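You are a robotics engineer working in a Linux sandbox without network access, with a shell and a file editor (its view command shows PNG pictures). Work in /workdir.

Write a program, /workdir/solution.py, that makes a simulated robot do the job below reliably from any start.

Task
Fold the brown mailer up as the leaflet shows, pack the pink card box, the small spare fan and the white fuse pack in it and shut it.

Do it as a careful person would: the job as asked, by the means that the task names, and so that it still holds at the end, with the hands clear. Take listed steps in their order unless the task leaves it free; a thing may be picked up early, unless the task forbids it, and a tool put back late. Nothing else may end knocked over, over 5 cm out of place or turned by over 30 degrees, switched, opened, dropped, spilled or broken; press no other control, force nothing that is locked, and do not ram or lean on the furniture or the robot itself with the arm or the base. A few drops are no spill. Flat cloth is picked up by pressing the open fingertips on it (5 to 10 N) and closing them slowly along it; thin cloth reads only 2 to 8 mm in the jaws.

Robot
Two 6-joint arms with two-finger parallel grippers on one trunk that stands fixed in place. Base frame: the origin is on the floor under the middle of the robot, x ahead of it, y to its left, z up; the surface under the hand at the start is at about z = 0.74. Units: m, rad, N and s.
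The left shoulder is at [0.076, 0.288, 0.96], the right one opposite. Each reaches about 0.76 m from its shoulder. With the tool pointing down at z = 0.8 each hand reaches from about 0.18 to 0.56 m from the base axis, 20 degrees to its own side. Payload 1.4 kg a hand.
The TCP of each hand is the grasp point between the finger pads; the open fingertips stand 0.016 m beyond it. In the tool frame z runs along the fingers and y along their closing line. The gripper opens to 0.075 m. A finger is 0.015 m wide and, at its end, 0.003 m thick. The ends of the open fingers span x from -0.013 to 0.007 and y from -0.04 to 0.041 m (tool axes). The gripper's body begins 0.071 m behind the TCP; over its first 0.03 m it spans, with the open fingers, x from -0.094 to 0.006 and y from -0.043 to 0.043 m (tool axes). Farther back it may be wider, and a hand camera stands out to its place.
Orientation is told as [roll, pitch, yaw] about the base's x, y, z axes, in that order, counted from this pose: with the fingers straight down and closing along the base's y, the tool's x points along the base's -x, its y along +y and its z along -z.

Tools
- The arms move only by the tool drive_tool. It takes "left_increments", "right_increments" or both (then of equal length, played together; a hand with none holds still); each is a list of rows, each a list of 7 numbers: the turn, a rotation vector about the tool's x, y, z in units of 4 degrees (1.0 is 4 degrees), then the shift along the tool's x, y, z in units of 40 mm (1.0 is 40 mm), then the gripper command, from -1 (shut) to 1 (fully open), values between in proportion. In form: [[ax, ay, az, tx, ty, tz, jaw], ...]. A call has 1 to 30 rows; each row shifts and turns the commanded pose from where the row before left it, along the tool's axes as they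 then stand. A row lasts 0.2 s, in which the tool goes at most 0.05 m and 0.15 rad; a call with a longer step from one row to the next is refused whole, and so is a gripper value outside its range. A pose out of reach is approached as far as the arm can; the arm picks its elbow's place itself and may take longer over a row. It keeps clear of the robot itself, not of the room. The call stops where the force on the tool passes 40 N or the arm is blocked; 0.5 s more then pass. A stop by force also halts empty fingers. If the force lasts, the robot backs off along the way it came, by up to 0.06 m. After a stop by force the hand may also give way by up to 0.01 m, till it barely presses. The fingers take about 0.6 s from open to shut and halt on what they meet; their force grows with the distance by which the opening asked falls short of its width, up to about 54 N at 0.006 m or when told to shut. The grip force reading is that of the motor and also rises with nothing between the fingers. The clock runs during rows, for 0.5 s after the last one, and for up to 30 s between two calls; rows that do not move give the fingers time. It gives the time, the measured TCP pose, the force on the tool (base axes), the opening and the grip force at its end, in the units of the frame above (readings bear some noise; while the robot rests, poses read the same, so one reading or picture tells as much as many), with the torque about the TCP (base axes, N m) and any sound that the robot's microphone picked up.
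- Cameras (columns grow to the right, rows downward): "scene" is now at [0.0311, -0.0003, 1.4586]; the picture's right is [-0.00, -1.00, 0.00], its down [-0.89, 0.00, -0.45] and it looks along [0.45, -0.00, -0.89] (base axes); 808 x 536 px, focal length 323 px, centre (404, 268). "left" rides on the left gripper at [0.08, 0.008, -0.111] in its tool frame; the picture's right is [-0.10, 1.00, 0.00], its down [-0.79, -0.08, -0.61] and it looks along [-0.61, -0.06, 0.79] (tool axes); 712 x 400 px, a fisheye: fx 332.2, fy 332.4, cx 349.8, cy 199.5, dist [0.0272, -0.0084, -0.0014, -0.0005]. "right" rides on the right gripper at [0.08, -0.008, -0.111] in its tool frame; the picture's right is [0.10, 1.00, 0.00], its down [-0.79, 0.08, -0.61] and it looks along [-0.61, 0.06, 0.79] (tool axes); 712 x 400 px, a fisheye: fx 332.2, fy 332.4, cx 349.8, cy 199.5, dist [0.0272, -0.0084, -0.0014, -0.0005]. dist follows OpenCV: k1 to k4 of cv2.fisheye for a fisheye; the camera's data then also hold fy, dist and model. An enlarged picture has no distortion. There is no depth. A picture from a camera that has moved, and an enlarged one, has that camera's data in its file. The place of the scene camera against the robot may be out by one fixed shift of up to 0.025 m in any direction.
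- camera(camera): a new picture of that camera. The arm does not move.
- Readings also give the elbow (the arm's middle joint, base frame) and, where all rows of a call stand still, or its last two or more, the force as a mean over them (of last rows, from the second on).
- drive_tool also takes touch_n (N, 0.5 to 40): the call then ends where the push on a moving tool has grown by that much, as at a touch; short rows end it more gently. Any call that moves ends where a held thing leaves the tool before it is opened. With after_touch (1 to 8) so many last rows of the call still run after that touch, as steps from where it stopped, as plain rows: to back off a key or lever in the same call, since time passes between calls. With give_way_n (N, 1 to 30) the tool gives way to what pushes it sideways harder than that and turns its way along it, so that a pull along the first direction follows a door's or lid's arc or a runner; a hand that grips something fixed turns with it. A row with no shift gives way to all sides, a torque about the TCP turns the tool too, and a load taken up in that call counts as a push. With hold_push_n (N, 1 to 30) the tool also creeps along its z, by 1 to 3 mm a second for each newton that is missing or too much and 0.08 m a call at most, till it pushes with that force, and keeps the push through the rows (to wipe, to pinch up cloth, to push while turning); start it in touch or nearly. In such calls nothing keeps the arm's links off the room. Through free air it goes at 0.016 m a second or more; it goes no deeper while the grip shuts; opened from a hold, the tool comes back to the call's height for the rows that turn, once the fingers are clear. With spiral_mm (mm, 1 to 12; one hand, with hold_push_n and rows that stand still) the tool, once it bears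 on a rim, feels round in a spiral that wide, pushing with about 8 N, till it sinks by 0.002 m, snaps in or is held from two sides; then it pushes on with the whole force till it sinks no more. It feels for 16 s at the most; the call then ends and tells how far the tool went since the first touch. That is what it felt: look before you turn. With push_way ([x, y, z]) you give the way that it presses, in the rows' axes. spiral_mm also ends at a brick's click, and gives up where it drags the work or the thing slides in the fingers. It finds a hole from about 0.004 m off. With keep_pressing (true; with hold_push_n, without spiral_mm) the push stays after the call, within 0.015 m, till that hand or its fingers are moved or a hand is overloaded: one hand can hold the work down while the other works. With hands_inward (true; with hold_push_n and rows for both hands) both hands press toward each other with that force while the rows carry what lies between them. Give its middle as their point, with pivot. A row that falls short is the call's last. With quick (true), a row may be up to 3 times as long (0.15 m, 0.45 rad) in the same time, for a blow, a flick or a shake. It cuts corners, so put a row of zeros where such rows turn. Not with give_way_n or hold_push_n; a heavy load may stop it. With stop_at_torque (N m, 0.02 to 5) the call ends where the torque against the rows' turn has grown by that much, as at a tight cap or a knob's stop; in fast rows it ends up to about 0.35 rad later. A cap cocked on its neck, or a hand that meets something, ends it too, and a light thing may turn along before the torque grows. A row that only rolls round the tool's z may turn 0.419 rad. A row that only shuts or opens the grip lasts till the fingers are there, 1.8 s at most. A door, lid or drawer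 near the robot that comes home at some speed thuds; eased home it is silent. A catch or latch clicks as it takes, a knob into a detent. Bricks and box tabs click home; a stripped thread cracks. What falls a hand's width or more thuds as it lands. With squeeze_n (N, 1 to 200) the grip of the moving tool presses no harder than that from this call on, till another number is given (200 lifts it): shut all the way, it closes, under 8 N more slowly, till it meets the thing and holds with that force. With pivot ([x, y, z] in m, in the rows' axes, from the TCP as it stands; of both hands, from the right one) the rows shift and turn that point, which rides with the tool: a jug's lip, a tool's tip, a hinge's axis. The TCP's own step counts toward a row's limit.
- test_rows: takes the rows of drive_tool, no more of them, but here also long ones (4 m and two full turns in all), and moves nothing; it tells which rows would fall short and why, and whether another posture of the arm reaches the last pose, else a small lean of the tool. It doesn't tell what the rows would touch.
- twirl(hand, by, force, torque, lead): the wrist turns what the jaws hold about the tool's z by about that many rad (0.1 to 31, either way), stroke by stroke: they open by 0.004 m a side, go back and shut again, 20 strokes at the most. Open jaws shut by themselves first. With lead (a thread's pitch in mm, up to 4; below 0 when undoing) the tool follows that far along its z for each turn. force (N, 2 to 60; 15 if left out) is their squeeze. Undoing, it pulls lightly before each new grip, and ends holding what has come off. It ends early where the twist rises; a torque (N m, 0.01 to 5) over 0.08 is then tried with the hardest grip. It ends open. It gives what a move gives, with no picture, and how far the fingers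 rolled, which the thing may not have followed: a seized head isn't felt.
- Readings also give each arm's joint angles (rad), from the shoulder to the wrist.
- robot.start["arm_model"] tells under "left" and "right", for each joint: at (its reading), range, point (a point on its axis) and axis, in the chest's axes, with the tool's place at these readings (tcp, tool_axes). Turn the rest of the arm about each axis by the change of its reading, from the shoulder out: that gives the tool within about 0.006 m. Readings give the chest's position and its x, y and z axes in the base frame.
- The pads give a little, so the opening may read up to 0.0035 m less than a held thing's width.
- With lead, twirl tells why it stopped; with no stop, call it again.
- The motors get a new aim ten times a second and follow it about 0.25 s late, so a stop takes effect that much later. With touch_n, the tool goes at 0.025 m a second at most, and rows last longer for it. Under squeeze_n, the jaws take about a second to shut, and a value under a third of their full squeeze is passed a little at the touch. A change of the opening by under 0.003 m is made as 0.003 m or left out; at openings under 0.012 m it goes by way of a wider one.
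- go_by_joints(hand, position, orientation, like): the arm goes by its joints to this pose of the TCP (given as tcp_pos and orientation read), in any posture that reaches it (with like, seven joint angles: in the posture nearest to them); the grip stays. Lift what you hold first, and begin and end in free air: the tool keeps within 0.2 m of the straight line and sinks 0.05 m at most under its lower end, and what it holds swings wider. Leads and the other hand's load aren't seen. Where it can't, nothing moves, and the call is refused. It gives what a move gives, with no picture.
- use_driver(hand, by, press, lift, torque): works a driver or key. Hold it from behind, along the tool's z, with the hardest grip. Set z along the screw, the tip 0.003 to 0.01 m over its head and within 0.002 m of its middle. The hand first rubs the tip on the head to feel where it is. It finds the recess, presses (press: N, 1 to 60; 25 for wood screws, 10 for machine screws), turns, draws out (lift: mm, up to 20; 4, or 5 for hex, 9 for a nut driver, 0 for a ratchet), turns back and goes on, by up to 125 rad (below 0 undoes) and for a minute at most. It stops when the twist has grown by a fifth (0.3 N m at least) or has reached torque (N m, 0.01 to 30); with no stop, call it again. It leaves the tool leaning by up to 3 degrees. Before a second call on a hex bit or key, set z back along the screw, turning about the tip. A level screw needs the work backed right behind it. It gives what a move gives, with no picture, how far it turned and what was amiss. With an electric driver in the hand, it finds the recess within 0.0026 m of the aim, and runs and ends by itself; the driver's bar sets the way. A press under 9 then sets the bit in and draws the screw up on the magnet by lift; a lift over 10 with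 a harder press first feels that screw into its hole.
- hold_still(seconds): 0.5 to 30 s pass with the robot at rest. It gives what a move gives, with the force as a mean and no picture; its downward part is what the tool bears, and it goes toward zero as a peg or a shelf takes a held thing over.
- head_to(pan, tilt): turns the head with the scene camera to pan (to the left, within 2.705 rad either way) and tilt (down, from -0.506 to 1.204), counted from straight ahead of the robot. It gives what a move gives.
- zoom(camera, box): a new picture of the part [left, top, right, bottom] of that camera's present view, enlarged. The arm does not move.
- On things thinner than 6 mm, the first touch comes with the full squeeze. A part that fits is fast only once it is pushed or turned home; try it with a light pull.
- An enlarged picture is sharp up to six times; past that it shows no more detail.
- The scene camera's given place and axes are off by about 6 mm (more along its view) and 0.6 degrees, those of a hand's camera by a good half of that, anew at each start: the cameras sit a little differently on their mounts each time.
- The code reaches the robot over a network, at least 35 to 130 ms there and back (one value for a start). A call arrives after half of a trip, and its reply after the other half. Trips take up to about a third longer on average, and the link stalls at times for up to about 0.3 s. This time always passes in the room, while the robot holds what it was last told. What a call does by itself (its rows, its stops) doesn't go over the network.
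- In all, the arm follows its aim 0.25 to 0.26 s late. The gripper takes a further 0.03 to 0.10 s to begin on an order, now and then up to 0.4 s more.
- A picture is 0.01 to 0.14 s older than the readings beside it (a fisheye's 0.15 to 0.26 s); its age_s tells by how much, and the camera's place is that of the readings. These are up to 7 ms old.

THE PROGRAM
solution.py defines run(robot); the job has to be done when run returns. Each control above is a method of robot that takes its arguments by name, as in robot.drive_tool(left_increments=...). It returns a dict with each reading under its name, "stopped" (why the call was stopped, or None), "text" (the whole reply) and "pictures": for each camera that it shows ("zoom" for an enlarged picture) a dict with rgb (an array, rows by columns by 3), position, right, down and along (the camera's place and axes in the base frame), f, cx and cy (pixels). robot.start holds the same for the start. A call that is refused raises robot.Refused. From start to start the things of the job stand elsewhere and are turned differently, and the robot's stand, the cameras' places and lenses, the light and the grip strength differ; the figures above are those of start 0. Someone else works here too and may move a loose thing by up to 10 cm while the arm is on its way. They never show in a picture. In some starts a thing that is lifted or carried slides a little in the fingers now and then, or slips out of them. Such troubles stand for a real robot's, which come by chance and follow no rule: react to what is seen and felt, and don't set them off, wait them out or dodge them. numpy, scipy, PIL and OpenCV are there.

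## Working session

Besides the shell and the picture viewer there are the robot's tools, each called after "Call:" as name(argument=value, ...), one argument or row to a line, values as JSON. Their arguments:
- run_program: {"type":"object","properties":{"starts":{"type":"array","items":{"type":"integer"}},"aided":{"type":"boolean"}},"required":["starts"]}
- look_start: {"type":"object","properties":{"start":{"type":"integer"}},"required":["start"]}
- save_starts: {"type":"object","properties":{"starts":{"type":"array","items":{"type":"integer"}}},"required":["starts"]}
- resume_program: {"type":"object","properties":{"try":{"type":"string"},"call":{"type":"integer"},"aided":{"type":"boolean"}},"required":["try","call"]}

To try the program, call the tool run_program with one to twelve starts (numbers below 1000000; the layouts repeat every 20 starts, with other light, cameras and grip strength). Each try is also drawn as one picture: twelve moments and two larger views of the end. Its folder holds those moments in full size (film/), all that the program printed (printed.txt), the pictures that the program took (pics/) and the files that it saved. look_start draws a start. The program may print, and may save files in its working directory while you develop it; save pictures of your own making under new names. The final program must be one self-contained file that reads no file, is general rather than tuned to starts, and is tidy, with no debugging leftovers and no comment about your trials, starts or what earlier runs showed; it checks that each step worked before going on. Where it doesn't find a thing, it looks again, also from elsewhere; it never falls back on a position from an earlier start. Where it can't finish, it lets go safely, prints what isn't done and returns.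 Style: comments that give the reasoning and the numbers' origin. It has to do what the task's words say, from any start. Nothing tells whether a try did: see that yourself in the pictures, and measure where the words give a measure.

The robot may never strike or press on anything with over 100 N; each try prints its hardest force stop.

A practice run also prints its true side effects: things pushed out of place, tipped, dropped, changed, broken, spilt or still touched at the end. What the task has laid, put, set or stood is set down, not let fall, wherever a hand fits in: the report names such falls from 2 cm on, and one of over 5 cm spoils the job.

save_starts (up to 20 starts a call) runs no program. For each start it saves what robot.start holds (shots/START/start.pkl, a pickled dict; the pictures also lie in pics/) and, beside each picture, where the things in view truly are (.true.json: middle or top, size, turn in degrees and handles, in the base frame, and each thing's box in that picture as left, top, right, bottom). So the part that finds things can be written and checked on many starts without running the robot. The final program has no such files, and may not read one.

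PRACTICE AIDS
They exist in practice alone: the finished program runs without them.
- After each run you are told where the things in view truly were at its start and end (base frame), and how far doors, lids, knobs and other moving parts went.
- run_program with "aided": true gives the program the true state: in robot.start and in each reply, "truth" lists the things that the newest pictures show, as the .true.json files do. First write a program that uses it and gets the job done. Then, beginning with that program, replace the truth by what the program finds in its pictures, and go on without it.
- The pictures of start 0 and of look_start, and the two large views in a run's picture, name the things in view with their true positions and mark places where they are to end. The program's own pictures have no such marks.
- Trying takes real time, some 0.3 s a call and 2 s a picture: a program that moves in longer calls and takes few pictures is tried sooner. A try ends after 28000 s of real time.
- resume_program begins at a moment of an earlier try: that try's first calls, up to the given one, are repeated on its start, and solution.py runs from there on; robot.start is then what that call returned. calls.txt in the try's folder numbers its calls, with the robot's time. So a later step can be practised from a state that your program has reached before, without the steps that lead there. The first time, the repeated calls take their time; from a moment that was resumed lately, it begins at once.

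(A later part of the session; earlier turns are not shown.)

```bash
cd /workdir; cat src/p3_see.py
```

```text
# ------------------------------------------------------------------------------------------ seeing

CELL = 3.0
MAP = np.stack(np.meshgrid(np.arange(-60, 1000, CELL), np.arange(-750, 750, CELL), TABLE, indexing='ij'), -1)[:, :, 0]


def told_camera(picture):
    R = Rotation.from_matrix(np.c_[picture['right'], picture['down'], picture['along']]).as_matrix()
    return Frame(1000*np.array(picture['position']), R)


class View:
    """A picture with its camera.

    'warm', (R - B)/(R + B), hardly changes with light or shade: it is about -0.32 on the blue table,
    0.21 on the card and near 0 on whatever is grey or white. 'tone' is the same but goes to 0 on black.
    """

    def __init__(self, picture, camera):
        self.camera, self.dist = camera, picture.get('dist')
        self.focal = vec(picture['f'], picture.get('fy', picture['f']))
        self.centre = vec(picture['cx'], picture['cy']) - 0.5*(self.dist is None)
        R, G, B = cv2.split(cv2.GaussianBlur(picture['rgb'].astype('f4'), (0, 0), 0.8))
        self.rgb = picture['rgb']  #D
        self.size = vec(*R.shape[::-1])
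        self.warm, green = (R - B)/(R + B + 10), (2*G - R - B)/(R + 2*G + B + 20)
        light = np.median((R + B)[self.warm < -0.24]) if (self.warm < -0.24).any() else 180
        self.tone = (R - B)/(np.maximum(R + B, 0.8*light) + 10)
        self.blue = (self.warm < -0.17) & (R + B > 0.3*light)
        self.card = (self.warm > 0.11) & (green > -0.04) & (R + B > 30)
        self.colours = dict(pink=(green < -0.05) & (self.warm > 0) & (R + B > 0.7*light),
                            white=(abs(self.warm) < 0.09) & (abs(green) < 0.035) & (R + B > 1.4*light),
                            black=(R + B < 0.55*light) & (abs(self.tone) < 0.08))

    def project(self, points, camera=None):
        p = (camera or self.camera).local(points)
        if self.dist is None:
            return self.centre + self.focal*p[..., :2]/np.maximum(p[..., 2:], 1)
        r = np.hypot(p[..., 0], p[..., 1]) + 1e-9
        t = np.arctan2(r, p[..., 2])
        bent = t*np.polyval([*self.dist[::-1], 1], np.minimum(t, 1.3)**2)
        return self.centre + self.focal*p[..., :2]*(bent/r)[..., None]

    def sample(self, image, uv):
        uv = uv.astype('f4')
        return cv2.remap(image.astype('f4'), uv[..., 0], uv[..., 1], cv2.INTER_LINEAR)

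    def from_above(self, image, height=0):
        """The image laid onto a level plane at that height over the table, on the grid MAP."""
        return self.sample(image, self.project(MAP + height*UP))

    def silhouette(self, solids):
        mask = np.zeros(self.warm.shape, 'u1')
        for plate, frame in solids:
            uv = self.project(frame.point(plate.corners)).clip(-4000, 4000)
            cv2.fillConvexPoly(mask, cv2.convexHull(np.round(16*uv).astype('i4')), 1, shift=4)
        return mask


def edge_points(solids):
    return np.vstack([frame.point(plate.points) for plate, frame in solids])


def fit_outline(view, image, least, place, x, spread, reaches):
    """Least squares on the places where a model's outline meets the blue table.

    place(x) gives the solids and the camera; x is drawn toward its first value within spread. The
    image is above 'least' on the model. Each pass looks 'reach' pixels across the outline. Returns x,
    its information matrix, and which of the outline's points in the picture were found.
    """
    first = x = vec(*x)
    spread = vec(*spread)
    for reach_px in reaches:
        solids, camera = place(x)
        points, eye = edge_points(solids), camera.origin

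        def hidden(at):
            return np.any([plate.hit(frame, eye, at) for plate, frame in solids], 0)

        # A point of an edge is on the outline if a ray just beside it misses every plate.
        side = np.cross(np.vstack([plate.ways @ frame.R.T for plate, frame in solids]), points - eye)
        side /= np.linalg.norm(side, axis=1)[:, None] + 1e-9
        side[hidden(points + 2*side)] *= -1
        uv = view.project(points, camera)
        use = ~hidden(points + 2*side) & ~hidden(points + 0.3*side) & ((uv > 4) & (uv < view.size - 5)).all(1)
        if use.sum() < 8:
            return first, np.diag(spread**-2), np.zeros(1, bool)
        points, side, uv = points[use], side[use], uv[use]
        along = view.project(points + 1e-3*np.cross(points - eye, side), camera) - uv
        across = along[:, ::-1]*(1, -1)/np.linalg.norm(along, axis=1)[:, None]
        across *= np.sign((across*(view.project(points + side, camera) - uv)).sum(1))[:, None]
        steps = np.arange(-reach_px - 3, reach_px + 3.1, 0.5)
        line = view.sample(image, uv[:, None] + across[:, None]*steps[:, None])
        inside, outside, drop = line[:, :-10], line[:, 10:], line[:, 3:-7] - line[:, 7:-3]
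        good = (inside > least) & (outside < -0.17) & (inside - outside > 0.14) & (drop > 0.05)
        i, k = np.arange(len(uv)), 1 + np.argmax((drop*good/(1 + 0.5*(steps[5:-5]/reach_px)**2))[:, 1:-1], 1)
        good, a, b, c = good[i, k], drop[i, k - 1], drop[i, k], drop[i, k + 1]
        found = steps[k + 5] + 0.5*np.clip(0.5*(a - c)/np.minimum(a - 2*b + c, -1e-6), -1, 1)
        J = np.zeros((len(uv), len(x)))
        for j, h in enumerate(np.diag(1e-3*spread)):
            moved, moved_camera = place(x + h)
            J[:, j] = ((view.project(edge_points(moved)[use], moved_camera) - uv)*across).sum(1)/h[j]
        step = np.zeros(len(x))
        for scale in np.geomspace(reach_px, max(reach_px/4, 1.2), 8):
            # Points that disagree by more than the scale lose their weight.
            weight = good/(1 + ((found - J @ step)/scale)**2)**2/scale**2
            information = J.T @ (J*weight[:, None]) + np.diag(spread**-2)
            step = np.linalg.solve(information, J.T @ (weight*found) + (first - x)/spread**2)
        x = x + step
    return x, information, good & (abs(found - J @ step) < 1.5)


def fit_camera(view, state, spread):
    """Where the camera truly stood, from the outline of the mailer; spread is (mm, rad)."""
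    solids = mailer_solids(state)
    x, information, found = fit_outline(view, view.warm, 0.08, lambda x: (solids, view.camera.nudged(x)),
                                        np.zeros(6), np.repeat(spread, 3), (24, 14, 8, 4, 3))
    return view.camera.nudged(x), information, found


def fit_mailer(view, state, spread):
    """The state that fits best, varying only what spread names, and how well each value is now known."""
    def full(x):
        return {**state, **dict(zip(spread, x))}

    x, information, found = fit_outline(view, view.warm, 0.08, lambda x: (mailer_solids(full(x)), view.camera),
                                        [state.get(k, 0) for k in spread], spread.values(), (40, 22, 12, 7, 4, 3))
    return full(x), dict(zip(spread, np.diag(np.linalg.inv(information))**0.5)), found


def misfit(view, state, table):
    """The area (mm²) where the table shows though the mailer should be there, or card though it should not."""
    box = on_table(state['x'], state['y'], state['yaw'])
    pixel = view.camera.local(box.origin)[2]/view.focal[0]
    mask = view.silhouette(mailer_solids(state))
    outside = cv2.distanceTransform(1 - mask, cv2.DIST_L2, 3)*pixel
    inside = cv2.distanceTransform(mask, cv2.DIST_L2, 3)*pixel
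    # The floor and the leaflet's drawings are brownish too, so stray card counts only against the table's top.
    top = view.silhouette([block((table.edge + 8, 900), (-450, 450), (TABLE - 1, TABLE))]) > view.silhouette([table.leaflet])
    wrong = view.blue & (inside > 3) | view.card & top & (outside > 3) & (outside < 80)
    return cv2.morphologyEx(wrong.astype('u1'), cv2.MORPH_OPEN, np.ones((3, 3), 'u1')).sum()*pixel**2


def stencil(polygons):
    """Convex polygons (x, y about the origin) drawn on MAP's grid, with the origin in the middle."""
    n = int(max(abs(p).max() for p in polygons)/CELL) + 6
    image = np.zeros((2*n + 1, 2*n + 1), 'u1')
    for p in polygons:
        cv2.fillConvexPoly(image, cv2.convexHull(np.round(16*(n + p[:, ::-1]/CELL)).astype('i4')), 1, shift=4)
    return image.astype('f4')


def summed(image, kernel):
    return cv2.filter2D(image, -1, kernel, borderType=cv2.BORDER_CONSTANT)


def best_match(score, yaws, near=None, within=np.inf):
    """The pose (x, y, yaw) at which the map score(yaw) is highest, and its value there."""
    too_far = 0 if near is None else 1e6*(np.linalg.norm(MAP[..., :2] - near[:2], axis=2) > within)
    best = (None, -np.inf)
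    for yaw in yaws:
        total = score(yaw) - too_far
        i = np.unravel_index(np.argmax(total), total.shape)
        if total[i] > best[1]:
            best = (vec(*MAP[i][:2], yaw), total[i])
    return best


def search_mailer(view, state, turned, within):
    """A rough pose near the given one, by matching the shadow that the mailer would throw from the camera."""
    image, eye, at = view.from_above(view.card*1. - view.blue), view.camera.origin, vec(state['x'], state['y'])

    def score(yaw):
        rays = [frame.point(plate.corners) - eye for plate, frame in mailer_solids({**state, 'yaw': yaw})]
        kernel = stencil([(eye + r*(TABLE - eye[2])/r[:, 2:])[:, :2] - at for r in rays])
        return summed(image, kernel)/kernel.sum()

    (x, y, yaw), share = best_match(score, state['yaw'] + np.arange(-turned, turned + 1, 4), at, within)
    return {**state, 'x': x, 'y': y, 'yaw': wrap(yaw)}, share


def search_item(view, item, spheres, near=None, within=np.inf):
    """A rough pose of a thing, or None: a patch of its colour and size with blue or card round it.

    Parts of the arms are black and white too, so what their spheres hide is left out.
    """
    own, ground = view.from_above(view.colours[item.colour], 12), view.from_above(view.blue | view.card, 12)
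    eye = view.camera.origin
    for *centre, radius in spheres[spheres[:, 2] < eye[2] - 60]:
        k = (TABLE + 12 - eye[2])/(centre[2] - eye[2])
        row, column = ((eye + k*(centre - eye) - MAP[0, 0])[:2]/CELL).astype(int).tolist()
        cv2.circle(own, (column, row), int(k*(radius + 4)/CELL), 0, -1)

    def score(yaw):
        inner, outer = (stencil([rectangle(*np.add(item.size, d)) @ rz(yaw)[:2, :2].T]) for d in (-4, 30))
        rim = outer - cv2.erode(outer, np.ones((5, 5), 'u1'))
        # Labels and the fan's hub cover up to half of the top, so that much of the colour is enough.
        return np.minimum.reduce([np.minimum(summed(own, inner)/inner.sum()*4, 1),
                                  1 - summed(ground, inner)/inner.sum(), summed(ground, rim)/rim.sum()*1.2]) \
            + 0.2*summed(own - ground, inner)/inner.sum()

    pose, value = best_match(score, range(0, 180, 10), near, within)
    say('   search', item.colour, pose, round(value, 2))  #D
    return pose if value > 0.75 else None


def fit_item(view, item, pose):
    """Its exact pose from its outline, or None if too little of that is found."""
    image = np.where(view.card, -0.3, view.tone)  # the card counts as table here
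    pose, _, found = fit_outline(view, image, -0.1, lambda x: ([item.solid(x)], view.camera),
                                 pose, (10, 10, 12), (20, 12, 7, 4, 3))
    say('   fit', item.colour, pose, round(found.mean(), 2))  #D
    return pose if found.mean() > 0.4 else None


class Table:
    """Its near edge (x), its ends (|y|), where its top is bare, and the leaflet that stands on it."""

    def __init__(self, view):
        x, y, square = MAP[:, 0, 0], MAP[0, :, 1], np.ones((5, 5), 'u1')
        self.bare = cv2.morphologyEx((view.from_above(view.blue) > 0.5).astype('u1'), cv2.MORPH_OPEN, square)
        seen = self.bare.sum(0)*CELL > 60
        if seen.sum()*CELL < 400:
            raise Trouble('the table is not in sight')
        self.ends = {'right': -y[seen][0], 'left': y[seen][-1]}
        # The blank may cover the edge over a stretch, so the edge is where the blue begins soonest.
        begins = x[self.bare.argmax(0)[seen]] - CELL/2
        self.edge = np.median(begins[begins < np.percentile(begins, 15) + 10])
        paper = (view.from_above(view.colours['white']) > 0.5) & (x > self.edge + 280)[:, None] & (abs(y) < 450)
        _, labels, stats, _ = cv2.connectedComponentsWithStats(
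            cv2.morphologyEx(paper.astype('u1'), cv2.MORPH_CLOSE, square))
        # Laid onto the table, the leaflet's picture begins at its foot and covers all that lies under it.
        wide = np.isin(labels, 1 + np.flatnonzero(stats[1:, cv2.CC_STAT_WIDTH]*CELL > 150))
        self.leaflet = prism(cv2.approxPolyDP(cv2.convexHull(MAP[wide][:, :2].astype('f4')), 4, True)[:, 0],
                             TABLE, 1100) if wide.any() else block((self.edge + 400, 1200), (-750, 750), (TABLE, 1100))

    def solids(self):
        """A wall may stand close to either end."""
        walls = [block((-200, 1200), SIDE[hand]*vec(end + 20, 1200), (0, 2000)) for hand, end in self.ends.items()]
        return [STAND, block((self.edge, 1200), (-750, 750), (TABLE - 40, TABLE + 5)), self.leaflet, *walls]
```

```bash
cd /workdir; cat src/p4_motion.py
```

```text
# ------------------------------------------------------------------------------------------ moving

FRICTION_LAG = vec(5, 15, 10, 10, 9, 8)*1e-3  # how far (rad) each joint stays behind its command
STIFFNESS = vec(80, 80, 80, 10, 10, 10)  # N m per rad, from pressing on the table
BACKLASH = 0.0034  # the first joint has this much play (rad) that its reading does not show
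SAG = vec(0, 3.5, 9, 8.5, 0, 0)*1e-3  # nor do the readings show how far (rad) the arm's weight bends the joints
NO_FORCE = np.zeros(3)


def tip_offset(finger, gap):
    """From the TCP to one fingertip (1 or -1, along the tool's y) or to the point between the tips (0)."""
    return vec(0, finger*(max(gap, 0)/2 + 1.5), 16)


class Arm:
    """Turns paths of the true fingertips, with the force that they are to exert, into rows for drive_tool."""

    def __init__(self, hand, start):
        self.hand, self.gap = hand, 75.
        self.set_errors(*np.zeros((3, 6)))
        self.read(start)
        self.mount = Frame(*self.measured).inverted().times(told_camera(start['pictures'][hand]))
        self.restart()

    def set_errors(self, offset, base, camera):
        """Each joint's offset, and how the arm's foot and its camera sit off their given places."""
        R = turn(base[3:])
        self.offset, self.camera_error = offset, camera
        self.base = Frame(shoulder(self.hand) + base[:3] - R @ shoulder(self.hand), R)

    def read(self, reply):
        R = Rotation.from_euler('xyz', reply[self.hand + '_orientation']).as_matrix() @ DOWN
        self.measured = (1000*np.array(reply[self.hand + '_tcp_pos']), R)
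        self.opening = 1000*reply[self.hand + '_opening']
        self.force = -np.array(reply[self.hand + '_force'])

    def restart(self, stopped=True):
        """Plan on from where the arm is. After a stop the robot's command is the measured pose."""
        if stopped:
            self.sent, self.push = self.measured, NO_FORCE
        self.goal = self.actual()
        self.q = self.solve(*self.goal)
        self.lag = inverse(self.hand, *self.sent) - inverse(self.hand, *self.measured)

    def joint_error(self, q):
        return self.offset + SAG*weight_load(self.hand, q)

    def solve(self, p, R):
        return inverse(self.hand, self.base.local(p), self.base.R.T @ R)

    def spare(self, p, R):
        """How far (rad) the joints' readings stay from their limits at a true pose of the TCP."""
        return margin(self.solve(p, R) - self.offset)

    def reach(self, tip, R):
        return self.spare(tip - 16*R[:, 2], R)

    def joints(self, measured=None):
        """The joint readings for a measured pose, less the play of the first joint."""
        q = inverse(self.hand, *(measured or self.measured))
        q[0] -= BACKLASH*np.clip((inverse(self.hand, *self.sent)[0] - q[0])/FRICTION_LAG[0], -1, 1)
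        return q

    def actual(self, q=None):
        q = self.joints() if q is None else q
        p, R = forward(self.hand, q + self.joint_error(q))
        return self.base.point(p), self.base.R @ R

    def camera(self, q):
        return Frame(*self.actual(q)).times(self.mount.nudged(self.camera_error))

    def tip(self, finger=0):
        p, R = self.actual()
        return p + R @ tip_offset(finger, self.opening)

    def spheres(self, step=None):
        p, R, gap = (*self.goal, self.gap) if step is None else step[:3]
        return arm_spheres(self.hand, inverse(self.hand, p, R), gap)

    def compliance(self, tip, R):
        """The matrix that turns a force on the fingertips into their give (mm)."""
        _, _, P, A = chain(self.hand, inverse(self.hand, tip - 16*R[:, 2], R))
        levers = np.cross(A, tip - P)
        return levers.T @ (levers/STIFFNESS[:, None])/1000

    def shortfall(self, way):
        """The force along a direction that would make up for what the tips lag behind their goal."""
        p, R = self.goal
        tip = p + 16*R[:, 2]
        return (tip - self.tip()) @ way/(way @ self.compliance(tip, R) @ way)

    def plan(self, ways, frame):
        """A path of (TCP, axes, gap, force, finger), one entry for each row, through the waypoints.

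        A waypoint may give: p (the tip's place) or by (its shift), R, gap (below 0 grips), F (the force
        to exert), f (which fingertip is meant), frame, step (mm a row) or n (rows), and joints (go
        there by the joints instead of straight). What it does not give stays as it is.
        """
        path, (p, R), gap, force, finger = [], self.goal, self.gap, self.push, 0
        for way in ways:
            at = way.get('frame', frame)
            mirror = round(np.linalg.det(at.R))
            finger = mirror*way['f'] if 'f' in way else finger
            tip = p + R @ tip_offset(finger, gap)
            to = at.point(way['p']) if 'p' in way else tip + at.R @ way.get('by', (0, 0, 0))
            to_R, to_gap = at.R @ way['R']*(1, mirror, 1) if 'R' in way else R, way.get('gap', gap)
            to_force = at.R @ way['F'] if 'F' in way else force
            if way.get('joints'):
                q = inverse(self.hand, p, R)
                change = inverse(self.hand, to - to_R @ tip_offset(finger, to_gap), to_R) - q
                # No row then shifts by over 36 mm or turns by over 0.12 rad, well within the robot's limits.
                n = int(max(abs(change) @ (600, 600, 520, 290, 200, 90)/45, abs(change).sum()/0.2)) + 1
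                while True:
                    poses = [forward(self.hand, q + change*k/n) for k in range(n + 1)]
                    if all(np.linalg.norm(a[0] - b[0]) < 36 and np.linalg.norm(rotvec(a[1].T @ b[1])) < 0.11
                           for a, b in zip(poses, poses[1:])):
                        break
                    n += 1 + n//5
                path += [(*pose, to_gap, to_force, finger) for pose in poses[1:]]
            else:
                spin = rotvec(R.T @ to_R)
                n = way.get('n', max(np.linalg.norm(to - tip)/way.get('step', 20), np.linalg.norm(spin)/0.09, 1))
                # The soft wrist turns by about 0.025 rad for each newton, so forces are built up in steps too.
                n = int(np.ceil(max(n, np.linalg.norm(to_force - force)/2.5) - 1e-6))
                for k in np.arange(1, n + 1)/n:
                    Rk, gap_k = R @ turn(spin*k), gap + (to_gap - gap)*k if finger else to_gap
                    path.append((tip + (to - tip)*k - Rk @ tip_offset(finger, gap_k), Rk, gap_k,
                                 force + (to_force - force)*k, finger))
            p, R, gap, force = path[-1][:4]
        return path

    def rows(self, path):
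        """Each command leads the wanted joint angles by their friction lag and by their give under the force."""
        rows = []
        for p, R, gap, force, finger in path:
            q = self.solve(p, R)
            _, _, P, A = chain(self.hand, q)
            give = np.cross(A, p + R @ tip_offset(finger, gap) - P) @ force/1000/STIFFNESS
            self.lag = np.clip(self.lag + 2*(q + give - self.q), -FRICTION_LAG, FRICTION_LAG)
            self.q = q + give
            (p0, R0), (p1, R1) = self.sent, forward(self.hand, q - self.joint_error(q) + self.lag + give)
            spin, shift = rotvec(R0.T @ R1), R0.T @ (p1 - p0)
            # A row beyond 50 mm or 0.15 rad would be refused; the next row makes up for what is cut off.
            cut = max(1, np.linalg.norm(shift)/49, np.linalg.norm(spin)/0.148)
            rows.append([*np.degrees(spin/cut)/4, *shift/cut/40, np.clip(gap/37.5 - 1, -1, 1)])
            self.sent = (p0 + R0 @ shift/cut, R0 @ turn(spin/cut))
            self.goal, self.gap, self.push = (p, R), gap, force
        return np.array(rows).tolist()


def other_hand(hand):
    return 'left' if hand == 'right' else 'right'


class Body:
    """Both arms, and what they have to keep clear of."""

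    def __init__(self, robot):
        self.robot, self.sounds = robot, []
        self.arms = {hand: Arm(hand, robot.start) for hand in SIDE}
        self.table, self.mailer, self.items, self.carried = None, None, things_to_pack(), None

    def obstacles(self, but=None):
        things = [item.solid() for item in self.items if item.pose is not None and item is not but]
        return self.table.solids() + things + (mailer_solids(self.mailer) if self.mailer else [])

    def parked(self, hand):
        """Out of the scene camera's view of the table. The hand reaches 60 mm farther out than its tips."""
        return dict(p=vec(215, SIDE[hand]*np.clip(self.table.ends[hand] - 80, 380, 470), 950), R=DOWN, frame=WORLD)

    def note(self, reply):
        for arm in self.arms.values():
            arm.read(reply)
        self.sounds += re.findall(r'heard: (.*)', reply['text'])
        return reply

    def wait(self, seconds):
        self.note(self.robot.hold_still(seconds=seconds))

    def move(self, frame, options=None, **ways):
        """Takes one hand or both through their waypoints (see Arm.plan); options go to drive_tool."""
        paths = {hand: self.arms[hand].plan(way, frame) for hand, way in ways.items()}
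        count = max(map(len, paths.values()))
        for hand, path in paths.items():
            path += [path[-1]]*(count - len(path))
            if min(self.arms[hand].spare(*step[:2]) for step in path) < 0.015:
                raise Trouble(f'a place is beyond the reach of the {hand} arm')
        self.check(paths)  #D
        done = 0
        while done < count:
            reply = self.drive({hand: path[done:done + 30] for hand, path in paths.items()}, options)
            if 'out of reach' in reply['text']:
                # The robot has changed its command by an unknown amount; a move by the joints sets it anew.
                for hand in paths:
                    self.note(self.robot.go_by_joints(hand=hand, position=reply[hand + '_tcp_pos'],
                                                      orientation=reply[hand + '_orientation']))
                    self.arms[hand].restart()
                raise Trouble('an arm came too near the robot itself')
            if not reply['stopped']:
                done += 30
                continue
            for hand in paths:
                self.arms[hand].restart()
            if 'left the tool' not in reply['stopped'] or self.carried:
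                raise Trouble(reply['stopped'].split(';')[0])
            # Card that bends in the jaws can pass for lost. The force is built up again and the move goes on;
            # a true loss shows at the next look.
            done += int(re.search(r'row (\d+)', reply['stopped'])[1]) - 1
            self.drive({hand: [(p, R, gap, force*k, finger) for k in np.linspace(0, 1, 7)]
                        for hand, path in paths.items() for p, R, gap, force, finger in [path[max(done - 1, 0)]]})

    def drive(self, paths, options=None):
        rows = {hand + '_increments': self.arms[hand].rows(path) for hand, path in paths.items()}
        return self.note(self.robot.drive_tool(**rows, **(options or {})))

    def route(self, hand, frame, goal, enough=25):
        """Waypoints to a goal through free air: the simplest of many routes that keeps clear, or else the clearest."""
        arm, solids, other = self.arms[hand], self.obstacles(), self.arms[other_hand(hand)].spheres()
        goal = {'gap': arm.gap, 'frame': frame, **goal, 'F': NO_FORCE, 'joints': True}
        (p, R0), (q, R1, *_) = arm.goal, arm.plan([dict(goal, joints=False, n=1)], frame)[-1]

        def room(step):
            return clearance(arm.spheres(step), solids, other) if arm.spare(*step[:2]) > 0.02 else -1000

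        def via(tcp, R):
            return dict(goal, p=tcp + R @ tip_offset(0, 0), R=R, f=0, frame=WORLD)

        def routes():
            yield []
            aside = vec(-30, 70*SIDE[hand], 40)
            for d0, d1 in [(60*UP, 60*UP), (-60*R0[:, 2], -60*R1[:, 2]), (aside, aside), (130*UP, 130*UP)]:
                yield from ([via(q + d1, R1)], [via(p + d0, R0)], [via(p + d0, R0), via(q + d1, R1)])
            yield [dict(goal, **self.parked(hand))]
            for d0, d1 in np.random.default_rng(0).normal((-20, 40*SIDE[hand], 60), 55, (25, 2, 3)):
                yield from ([via(p + d0, R0), via(q + d1, R1)], [via(p + d0, R0), dict(goal, **self.parked(hand))])

        # Next to the start and the goal a route cannot be clearer than they are themselves.
        enough = min(enough, clearance(arm.spheres(), solids, other) - 2, room((q, R1, goal['gap'])) - 2)
        best = (-np.inf, None)
        for vias in routes():
            if all(arm.reach(way['p'], way['R']) > 0.05 for way in vias):
                least = np.inf
                for step in arm.plan(vias + [goal], frame):
                    least = min(least, room(step))
                    if least <= best[0]:
                        break
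                best = max(best, (least, vias), key=lambda route: route[0])
                if best[0] >= enough:
                    break
        if best[0] < min(enough, 12): say('   CLOSE', hand, round(best[0]), round(enough), len(best[1]))  #D
        if best[0] < min(enough - 6, 3) or enough < -500:
            raise Trouble(f'the {hand} arm finds no free way')
        return best[1] + [goal]

    def travel(self, hand, frame, goal):
        self.move(frame, **{hand: self.route(hand, frame, goal)})

    def park(self, *hands):
        for hand in hands or SIDE:
            p, R = self.arms[hand].goal
            if np.linalg.norm(p + R @ tip_offset(0, 0) - self.parked(hand)['p']) > 15:
                self.travel(hand, WORLD, self.parked(hand))
```

```bash
cd /workdir; cat src/p5_cell.py; cat src/p6_slide.py
```

```text
# ------------------------------------------------------------------------- looking and calibrating

class Cell(Body):
    """The robot together with what it has seen."""

    def __init__(self, robot):
        super().__init__(robot)
        self.scene, self.scene_error, self.doubts = None, np.zeros(6), []

    @property
    def box(self):
        return on_table(self.mailer['x'], self.mailer['y'], self.mailer['yaw'])

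    def angle(self, name):
        return self.mailer.get(name, 0)

    def expect(self, box=None, otherwise=(), **angles):
        """Notes how a move should leave the mailer. The next look also tries the state before, and 'otherwise'."""
        self.doubts.append(self.mailer)
        self.mailer = {**self.mailer, **angles, **({} if box is None else dict(zip(('x', 'y', 'yaw'), flat_pose(box))))}
        self.doubts += [{**self.mailer, **other} for other in otherwise]

    def distance_to(self, pose):
        """How far the mailer's walls, some 130 mm from its middle, are from where they would be at that pose."""
        x, y, yaw = flat_pose(self.box) - pose
        return np.linalg.norm((x, y, 130*rad(wrap(yaw))))

    def overview(self):
        picture = self.robot.camera(camera='scene')['pictures']['scene']
        self.scene = View(picture, told_camera(picture).nudged(self.scene_error))
        return self.scene

    def close_up(self, point, radius):
        """An enlarged part of the scene camera's picture. The head stays still, so one correction holds for all."""
        size, middle = self.scene.size, self.scene.project(point)
        half = size/size[1]*self.scene.focal[0]*radius/self.scene.camera.local(point)[2]
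        middle = np.clip(middle, half, size - half)
        box = [int(v) for v in (*(middle - half), *(middle + half))]
        picture = self.robot.zoom(camera='scene', box=box)['pictures']['zoom']
        return View(picture, told_camera(picture).nudged(self.scene_error))

    def mailer_view(self, states):
        uv = self.scene.project(edge_points([solid for state in states for solid in mailer_solids(state)]))
        ray = vec(*((uv.min(0) + uv.max(0))/2 - self.scene.centre)/self.scene.focal, 1)
        depth = self.scene.camera.local(self.box.origin)[2]
        half = (np.ptp(uv, axis=0)/2*self.scene.size[1]/self.scene.size).max()*depth/self.scene.focal[0]
        return self.close_up(self.scene.camera.point(ray*depth), min(half + 25, 450))

    def hand_view(self, hand):
        """A picture of a hand's camera, and the joint angles that go with it."""
        self.wait(0.5)  # this camera's pictures are up to 0.26 s old
        arm, picture = self.arms[hand], self.robot.camera(camera=hand)['pictures'][hand]
        tool = told_camera(picture).times(arm.mount.inverted())
        q = arm.joints((tool.origin, tool.R))
        return View(picture, arm.camera(q)), q

    def views(self):
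        """The table as the scene camera sees it and then, for as long as more is asked for, as the hands' do."""
        self.park()
        yield self.overview()
        for hand, s in SIDE.items():
            for y, bearing in ((330, 180), (130, 180 - 30*s)):
                self.travel(hand, WORLD, dict(p=(self.table.edge + 40, s*y, 930), R=leaning(bearing, 5)))
                yield self.hand_view(hand)[0]
            self.park(hand)

    def survey(self):
        """Finds the table, the leaflet and the flat blank. At first the arms may hide the table's ends."""
        self.note(self.robot.head_to(pan=0, tilt=1.05))
        self.mailer, self.doubts, self.table = None, [], Table(self.overview())
        self.park()
        self.table = Table(self.overview())
        for view in self.views():
            state, share = search_mailer(view, dict(x=self.table.edge + 180, y=0, yaw=0), 180, 400)
            if share > 0.6:
                self.mailer = state
                self.park()
                return self.look(x=15, y=15)
        raise Trouble('the flat mailer was not found')

    def look(self, **spread):
        """Finds the mailer again, and measures the creases that are in doubt or are named with their spread."""
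        states = [self.mailer, *self.doubts[::-1]]
        changed = {name: 10 for name in PANELS if np.ptp([state.get(name, 0) for state in states])}
        spread = {'x': 8, 'y': 8, 'yaw': 4, **changed, **spread}

        def best_fit(states):
            view = self.mailer_view(states)
            fits = [fit_mailer(view, state, spread) for state in states]
            # A state that hides from the camera is not taken before the expected one.
            return min(((misfit(view, fit[0], self.table) + 60*bool(i), *fit) for i, fit in enumerate(fits)),
                       key=lambda fit: fit[0])

        wrong, state, sure, found = best_fit(states)
        self.seen(wrong, state, sure, found)  #D
        if wrong > 1500 or found.sum() < 25:
            # It may have slipped, or somebody may have moved it.
            view = self.overview()
            for _ in range(2):
                states = [search_mailer(view, state, 60, 220)[0] for state in states]
            wrong, state, sure, found = best_fit(states)
            self.seen(wrong, state, sure, found)  #D
        if wrong > 4000 or found.sum() < 25:
            raise Trouble('the mailer does not look as it should')
        self.mailer, self.doubts = state, []

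    def confirm(self, **spread):
        """A last look with the hand close by, as somebody may have moved the mailer while it was on its way."""
        before = flat_pose(self.box)
        self.look(**spread)
        if self.distance_to(before) > 20:
            raise Trouble('the mailer is no longer where it was')

    def viewpoints(self, hand, count=14):
        """Poses from which the hand's camera sees the blank, with joint angles as unlike each other as can be."""
        rng, arm, found = np.random.default_rng(1), self.arms[hand], []
        solids, other = self.obstacles(), self.arms[other_hand(hand)].spheres()
        corners = self.box.point([(s*u, v, 0) for s in (-1, 1) for u, v in (
            (220, -46), (220, 46), (133, -97), (133, 97), (132, 175), (60, 265), (60, -115))])
        corners = corners[corners[:, 0] > self.table.edge + 5]
        for _ in range(8000):
            tip = rng.uniform((280, -250, 810), (580, 250, 930)) + (0, 80*SIDE[hand], 0)
            R = leaning(*rng.uniform((-180, 0, -180), (180, 60, 180)))
            if arm.reach(tip, R) > 0.15:
                q = arm.solve(tip - 16*R[:, 2], R)
                camera = arm.camera(q)
                # The hand fills the lower middle of the picture, and edges seen at a flat angle tell little.
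                x, y, z = camera.local(corners).T
                seen = (z > 0) & (abs(x) < 1.4*z) & (y > -0.6*z) & (y < np.where(abs(x) > 0.6*z, 0.6, 0.1)*z)
                seen &= np.linalg.norm(corners - camera.origin, axis=1) < 1.9*(camera.origin[2] - TABLE)
                if seen.sum() >= 5 and clearance(arm_spheres(hand, q, 75), solids, other) > 45:
                    found.append((seen.sum(), q, dict(p=tip, R=R, gap=75)))
        if len(found) < count:
            raise Trouble(f'the {hand} hand cannot see the blank')
        found.sort(key=lambda view: -view[0])
        found = [view for view in found if view[0] >= min(8, found[:5*count][-1][0])]
        Q, chosen = np.array([q for _, q, _ in found])*(1.5, 2, 1.5, 1, 1, 0.7), [0]
        while len(chosen) < count:
            chosen.append(np.linalg.norm(Q[:, None] - Q[chosen], axis=2).min(1).argmax())
        tour = [min(chosen, key=lambda i: Q[i, 5])]
        while len(tour) < count:
            tour.append(min(set(chosen) - set(tour), key=lambda i: np.linalg.norm(Q[i] - Q[tour[-1]])))
        return [found[i][2] for i in tour]

    def calibrate(self):
        """Each hand looks at the flat blank from many poses, and its outline tells where the camera truly was.

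        One fit then gives the errors of both arms and the blank's true place, and that in turn the scene
        camera's error.
        """
        self.survey()
        views, first = [], self.box
        for hand in SIDE:
            for goal in self.viewpoints(hand):
                self.travel(hand, WORLD, goal)
                views.append((hand, *self.hand_view(hand)))
            self.park(hand)
            self.look()
            if self.distance_to(flat_pose(first)) > 2:
                raise Trouble('the blank was moved during the calibration')
        for _, view, _ in views:
            state = search_mailer(view, self.mailer, 12, 70)[0]
            view.camera = first.times(on_table(state['x'], state['y'], state['yaw']).inverted()).times(view.camera)
        # The usual sizes of each arm's errors (see Arm.set_errors; rad and mm) and of the blank's (mm and degrees).
        usual = np.r_[np.tile([0.025]*6 + [7, 3, 3, 0.004, 0.01, 0.004] + [3.5]*3 + [0.006]*3, 2), 20, 20, 0.5]
        x = np.zeros(39)

        def apply(x):
            for arm, errors in zip(self.arms.values(), (x*usual)[:36].reshape(2, 3, 6)):
                arm.set_errors(*errors)
            return on_table(*flat_pose(first) + (x*usual)[36:])

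        def residuals(x):
            to_seen = self.box.times(apply(x).inverted())
            return np.concatenate([x] + [weight @ camera.nudge_to(to_seen.times(self.arms[hand].camera(q)))
                                         for hand, q, camera, weight in sights])

        # The second pass starts each picture from the first one's result, which frees any that had settled wrongly.
        for spread in ((15, 0.06), (10, 0.03)):
            sights = []
            for hand, view, q in views:
                camera, information, found = fit_camera(view, self.mailer, spread)
                # Play and friction scatter the hand by another 0.7 mm and 3 mrad from pose to pose.
                covariance = np.linalg.inv(information) + np.diag(np.repeat((0.7, 0.003), 3)**2)
                if found.sum() > 110:
                    sights.append((hand, q, camera, np.linalg.cholesky(np.linalg.inv(covariance)).T))
            if min(sum(sight[0] == hand for sight in sights) for hand in SIDE) < 7:
                raise Trouble('too few pictures show the blank')
            fit = least_squares(residuals, x, loss='soft_l1', f_scale=2, ftol=1e-4)
            x = fit.x
            self.mailer = dict(zip(('x', 'y', 'yaw'), flat_pose(apply(x))))
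            for hand, view, q in views:
                view.camera = self.arms[hand].camera(q)
            self.calibrated(sights, fit, usual)  #D
        for arm in self.arms.values():
            arm.restart(stopped=False)
        view = self.mailer_view([self.mailer])
        told = view.camera.nudged(-self.scene_error)
        view.camera = self.box.times(first.inverted()).times(view.camera)
        self.scene_error = told.nudge_to(fit_camera(view, self.mailer, (15, 0.01))[0])
        self.table = Table(self.overview())


# -------------------------------------------------------------------------- sliding the flat blank
# Flat card cannot be pinched off the table, and a finger pressed on it slips before it does. So a
# closed fingertip of each hand stands on the table against its outline and pushes it.

CENTROID = vec(0, 60, 0)  # the flat blank's centre of area
GYRATION = 130  # the mean distance of its area from there, which weighs turning against sliding


def pushing_places():
    """Points of the outline with the ways in which a finger there can push: two in a nook, one on an edge."""
    half = [((133.2, 53.3), (-1, 0), (0, -1)), ((133.2, -53.3), (-1, 0), (0, 1)),
            ((101, 119), (-0.52, -0.86), (-0.67, 0.74)), ((73, 209.3), (-0.31, -0.95), (-1, 0)),
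            ((220.3, 28), (-1, 0)), ((220.3, -28), (-1, 0)), ((195, 47.4), (0, -1)), ((195, -47.4), (0, 1)),
            ((60, -115), (0, 1)), ((35, 270.5), (0, -1)), ((131.7, 175), (-1, 0))]
    return [(np.array(point)*(s, 1), np.array(ways)*(s, 1)) for s in (1, -1) for point, *ways in half]


def centroid(pose):
    return on_table(*pose).point(CENTROID)[:2]


def blank_pose(centre, yaw):
    return vec(*(centre - (rz(yaw) @ CENTROID)[:2]), yaw)


def can_push(places, poses):
    """Whether pushes at these places, without friction, can make up what the table sets against this move."""
    pushes = np.array([(*way, np.cross(vec(*point, 0) - CENTROID, (*way, 0))[2]/GYRATION)
                       for point, ways in places for way in ways]).T
    for a, b in zip(poses, poses[1:]):
        need = vec(*(centroid(b) - centroid(a)) @ rz(a[2])[:2, :2], rad(b[2] - a[2])*GYRATION)
        need /= np.linalg.norm(need)
        forces, left_over = nnls(pushes, need)
        if left_over > 0.08 or forces.sum() > 4:
            return False
    return True


def overhang(R, way):
    """How far the closed fingers' flanks and edges lean out in that direction, for each mm of height."""
    edges = np.array([(x, y, -1) for x in (0, -1) for y in (-0.19, 0.19)]) @ R.T
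    return (edges @ way/np.maximum(edges[:, 2], 0.01)).max()


def headings(tips):
    steps = np.diff(tips, axis=0)
    return steps/(np.linalg.norm(steps, axis=1)[:, None] + 1)


class Slider(Cell):
    DEPTH = 5  # how far (mm) the tips are sent into the table; the arms keep a height to about 3 mm

    def finger_path(self, hand, place, poses, solids):
        """How a fingertip can stay at this place of the blank through these poses, or None.

        Gives its points, its orientation, its pressure on the table along the way, and the arm's spheres.
        """
        arm, (point, ways) = self.arms[hand], place
        # The closed tips are about 12 by 6 mm. They come down 5 mm clear of the card.
        away = vec(*np.linalg.lstsq(ways, -np.ones(len(ways)), rcond=None)[0], 0)
        tips = np.array([on_table(*pose).point(vec(*point, 0) + away*clear)
                         for pose, clear in zip([poses[0], *poses], [11] + [6]*len(poses))])
        if tips[:, 0].min() < self.table.edge + 10 or np.linalg.norm(tips - shoulder(hand), axis=1).max() > 690:
            return None
        pushes = [rz(pose[2]) @ (*way, 0) for pose in (poses[0], poses[-1]) for way in ways]
        inward, ends, choices = rz(bearing_of(shoulder(hand) - tips.mean(0))), tips[[1, -1]], []
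        for lean, aside, roll in itertools.product((-10, 0, 12, 24, 36), (0, 12, -12), (0, 50, -50, 95, -95)):
            R = inward @ ry(lean) @ rx(aside) @ leaning(0, 0, roll)
            # A face that hangs far over the card rides up on it.
            over = max(overhang(R, push) for push in pushes)
            if over < 0.8 and all(arm.reach(tip, R) > 0.06 for tip in ends):
                # The table's friction, about as large as the pressure, must not pull the tip down into it:
                # then a small error in height would make the finger either jam or lose touch.
                gives = [UP @ arm.compliance(tip, R) @ (UP - way) for tip, way in zip(tips, headings(tips))]
                if min(gives[1:]) > 1.8:
                    choices.append((min(*gives[1:], 3.5) - 4*max(over, 0.3), R, self.DEPTH/np.maximum(gives, 2.5), over, min(gives[1:])))
        for _, R, pressures, over, give in sorted(choices, key=lambda choice: -choice[0])[:4]:
            spheres = [arm.spheres((tip - 16*R[:, 2], R, 0)) for tip in tips[1:]]
            if all(arm.reach(tip, R) > 0.06 for tip in (*tips, *ends + 40*UP)) \
                    and min(clearance(s, solids + [STAND]) for s in spheres) > 12:
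                return tips + (6.3*abs(R[2, 0]) + 3*abs(R[2, 1]))*UP, R, pressures, spheres, over, give
        return None

    def next_stroke(self, goal, rng):
        """Of many moves of the blank, the one that leaves least to do and that the two fingers can make."""
        now = flat_pose(self.box)
        turned, shifted = wrap(goal[2] - now[2]), centroid(goal) - centroid(now)
        moves = [(shifted*share + side, np.clip(turned, -most, most))
                 for share in (1, 0.6, 0.3, 0) for most in (60, 45, 30, 18, 0)
                 for side in (np.zeros(2), *rng.normal(0, min(45, 0.6*abs(turned) + 5), (3, 2)))]
        outline = edge_points(mailer_solids(dict(x=0, y=0, yaw=0)))[::3] - TABLE*UP
        solids = [item.solid() for item in self.items if item.pose is not None] + self.table.solids()[2:]

        def to_do(move):
            return np.hypot(np.linalg.norm(shifted - move[0]), rad(turned - move[1])*1.5*GYRATION)

        def room(pose):
            return clearance(np.c_[on_table(*pose).point(outline), np.zeros(len(outline))], solids)

        # Nooks guide the blank better than edges do, and the more so the farther apart they lie.
        places = pushing_places()
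        pairs = [(i, k) for i, k in itertools.permutations(range(len(places)), 2)
                 if len(places[i][1]) + len(places[k][1]) > 2]
        pairs.sort(key=lambda pair: -100*sum(len(places[i][1]) for i in pair)
                   - np.linalg.norm(places[pair[0]][0] - places[pair[1]][0]))
        for shift, spin in sorted(moves, key=to_do):
            length = np.linalg.norm(shift) + 200*rad(abs(spin))
            poses = [blank_pose(centroid(now) + shift*k, now[2] + spin*k)
                     for k in np.linspace(0, 1, int(length/45) + 3)]
            if length < 3 or min(map(room, poses[1:])) < min(12, room(now) - 1) \
                    or centroid(poses[-1])[0] < self.table.edge + 80:
                continue
            path = functools.cache(lambda hand, i: self.finger_path(hand, places[i], poses, solids))
            for i, k in pairs:
                if can_push((places[i], places[k]), poses) and path('left', i) and path('right', k) \
                        and min(clearance(a, other=b) for a, b in zip(path('left', i)[3], path('right', k)[3])) > 25:
                    say('   stroke', now, '->', poses[-1], places[i][0], places[k][0], np.round(path('left', i)[4:] + path('right', k)[4:], 2).tolist())  #D
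                    return {'left': path('left', i)[:3], 'right': path('right', k)[:3]}, poses
        raise Trouble('there is no way to slide the blank')

    def stroke(self, paths, poses):
        """Pushes the blank from pose to pose for as long as it follows. Each stretch makes up for the last's lag."""
        offsets = {hand: np.zeros(3) for hand in paths}
        self.move(WORLD, **{hand: [dict(p=tips[0] + 6*UP, n=3), dict(p=tips[0], F=-pressures[0]*UP, n=3)]
                            for hand, (tips, _, pressures) in paths.items()})
        for k, pose in enumerate(poses):
            rows = int(max(np.linalg.norm(tips[k + 1] - tips[k]) for tips, _, _ in paths.values())/6) + 2
            ways = {}
            for hand, (tips, _, pressures) in paths.items():
                lag = tips[k] - self.arms[hand].tip()
                say(f'      {hand[0]} lag', lag, 'along', round(lag @ headings(tips)[max(k - 1, 0)], 1), 'off', offsets[hand], 'N', round(pressures[k], 1))  #D
                offsets[hand] = (offsets[hand] + 0.7*vec(*lag[:2], 2*min(lag[2] + 0.5, 0))).clip(-15, 15)
                force = pressures[k]*(headings(tips)[k] - UP)
                ways[hand] = [dict(F=force, n=2), dict(p=tips[k + 1] + offsets[hand], n=rows)]
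            self.move(WORLD, **ways)
            if k:
                self.expect(on_table(*pose))
                self.look()
                if self.distance_to(pose) > 22:
                    break
        say('      end lags', *[tips[k + 1] - self.arms[hand].tip() for hand, (tips, _, _) in paths.items()], 'off by', round(self.distance_to(pose)), k + 1, len(poses))  #D
        # The lead is taken back before the fingers rise, or they would spring forward.
        self.move(WORLD, **{hand: [dict(p=self.arms[hand].tip(), F=-pressures[k]*UP, n=3),
                                   dict(by=4*UP, F=NO_FORCE, n=2), dict(by=36*UP, n=3)]
                            for hand, (_, _, pressures) in paths.items()})

    def slide_blank(self, goal, is_there):
        rng = np.random.default_rng(len(self.troubles))
        for _ in range(14):
            self.park()
            self.look()
            self.rep('slid')  #D
            if is_there():
                return
            paths, poses = self.next_stroke(goal, rng)
            for hand, (tips, R, _) in paths.items():
                self.travel(hand, WORLD, dict(p=tips[0] + 40*UP, R=R, gap=0))
            self.look()
            if self.distance_to(poses[0]) < 4:
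                self.stroke(paths, poses)
        raise Trouble('the blank could not be slid to the edge of the table')
```

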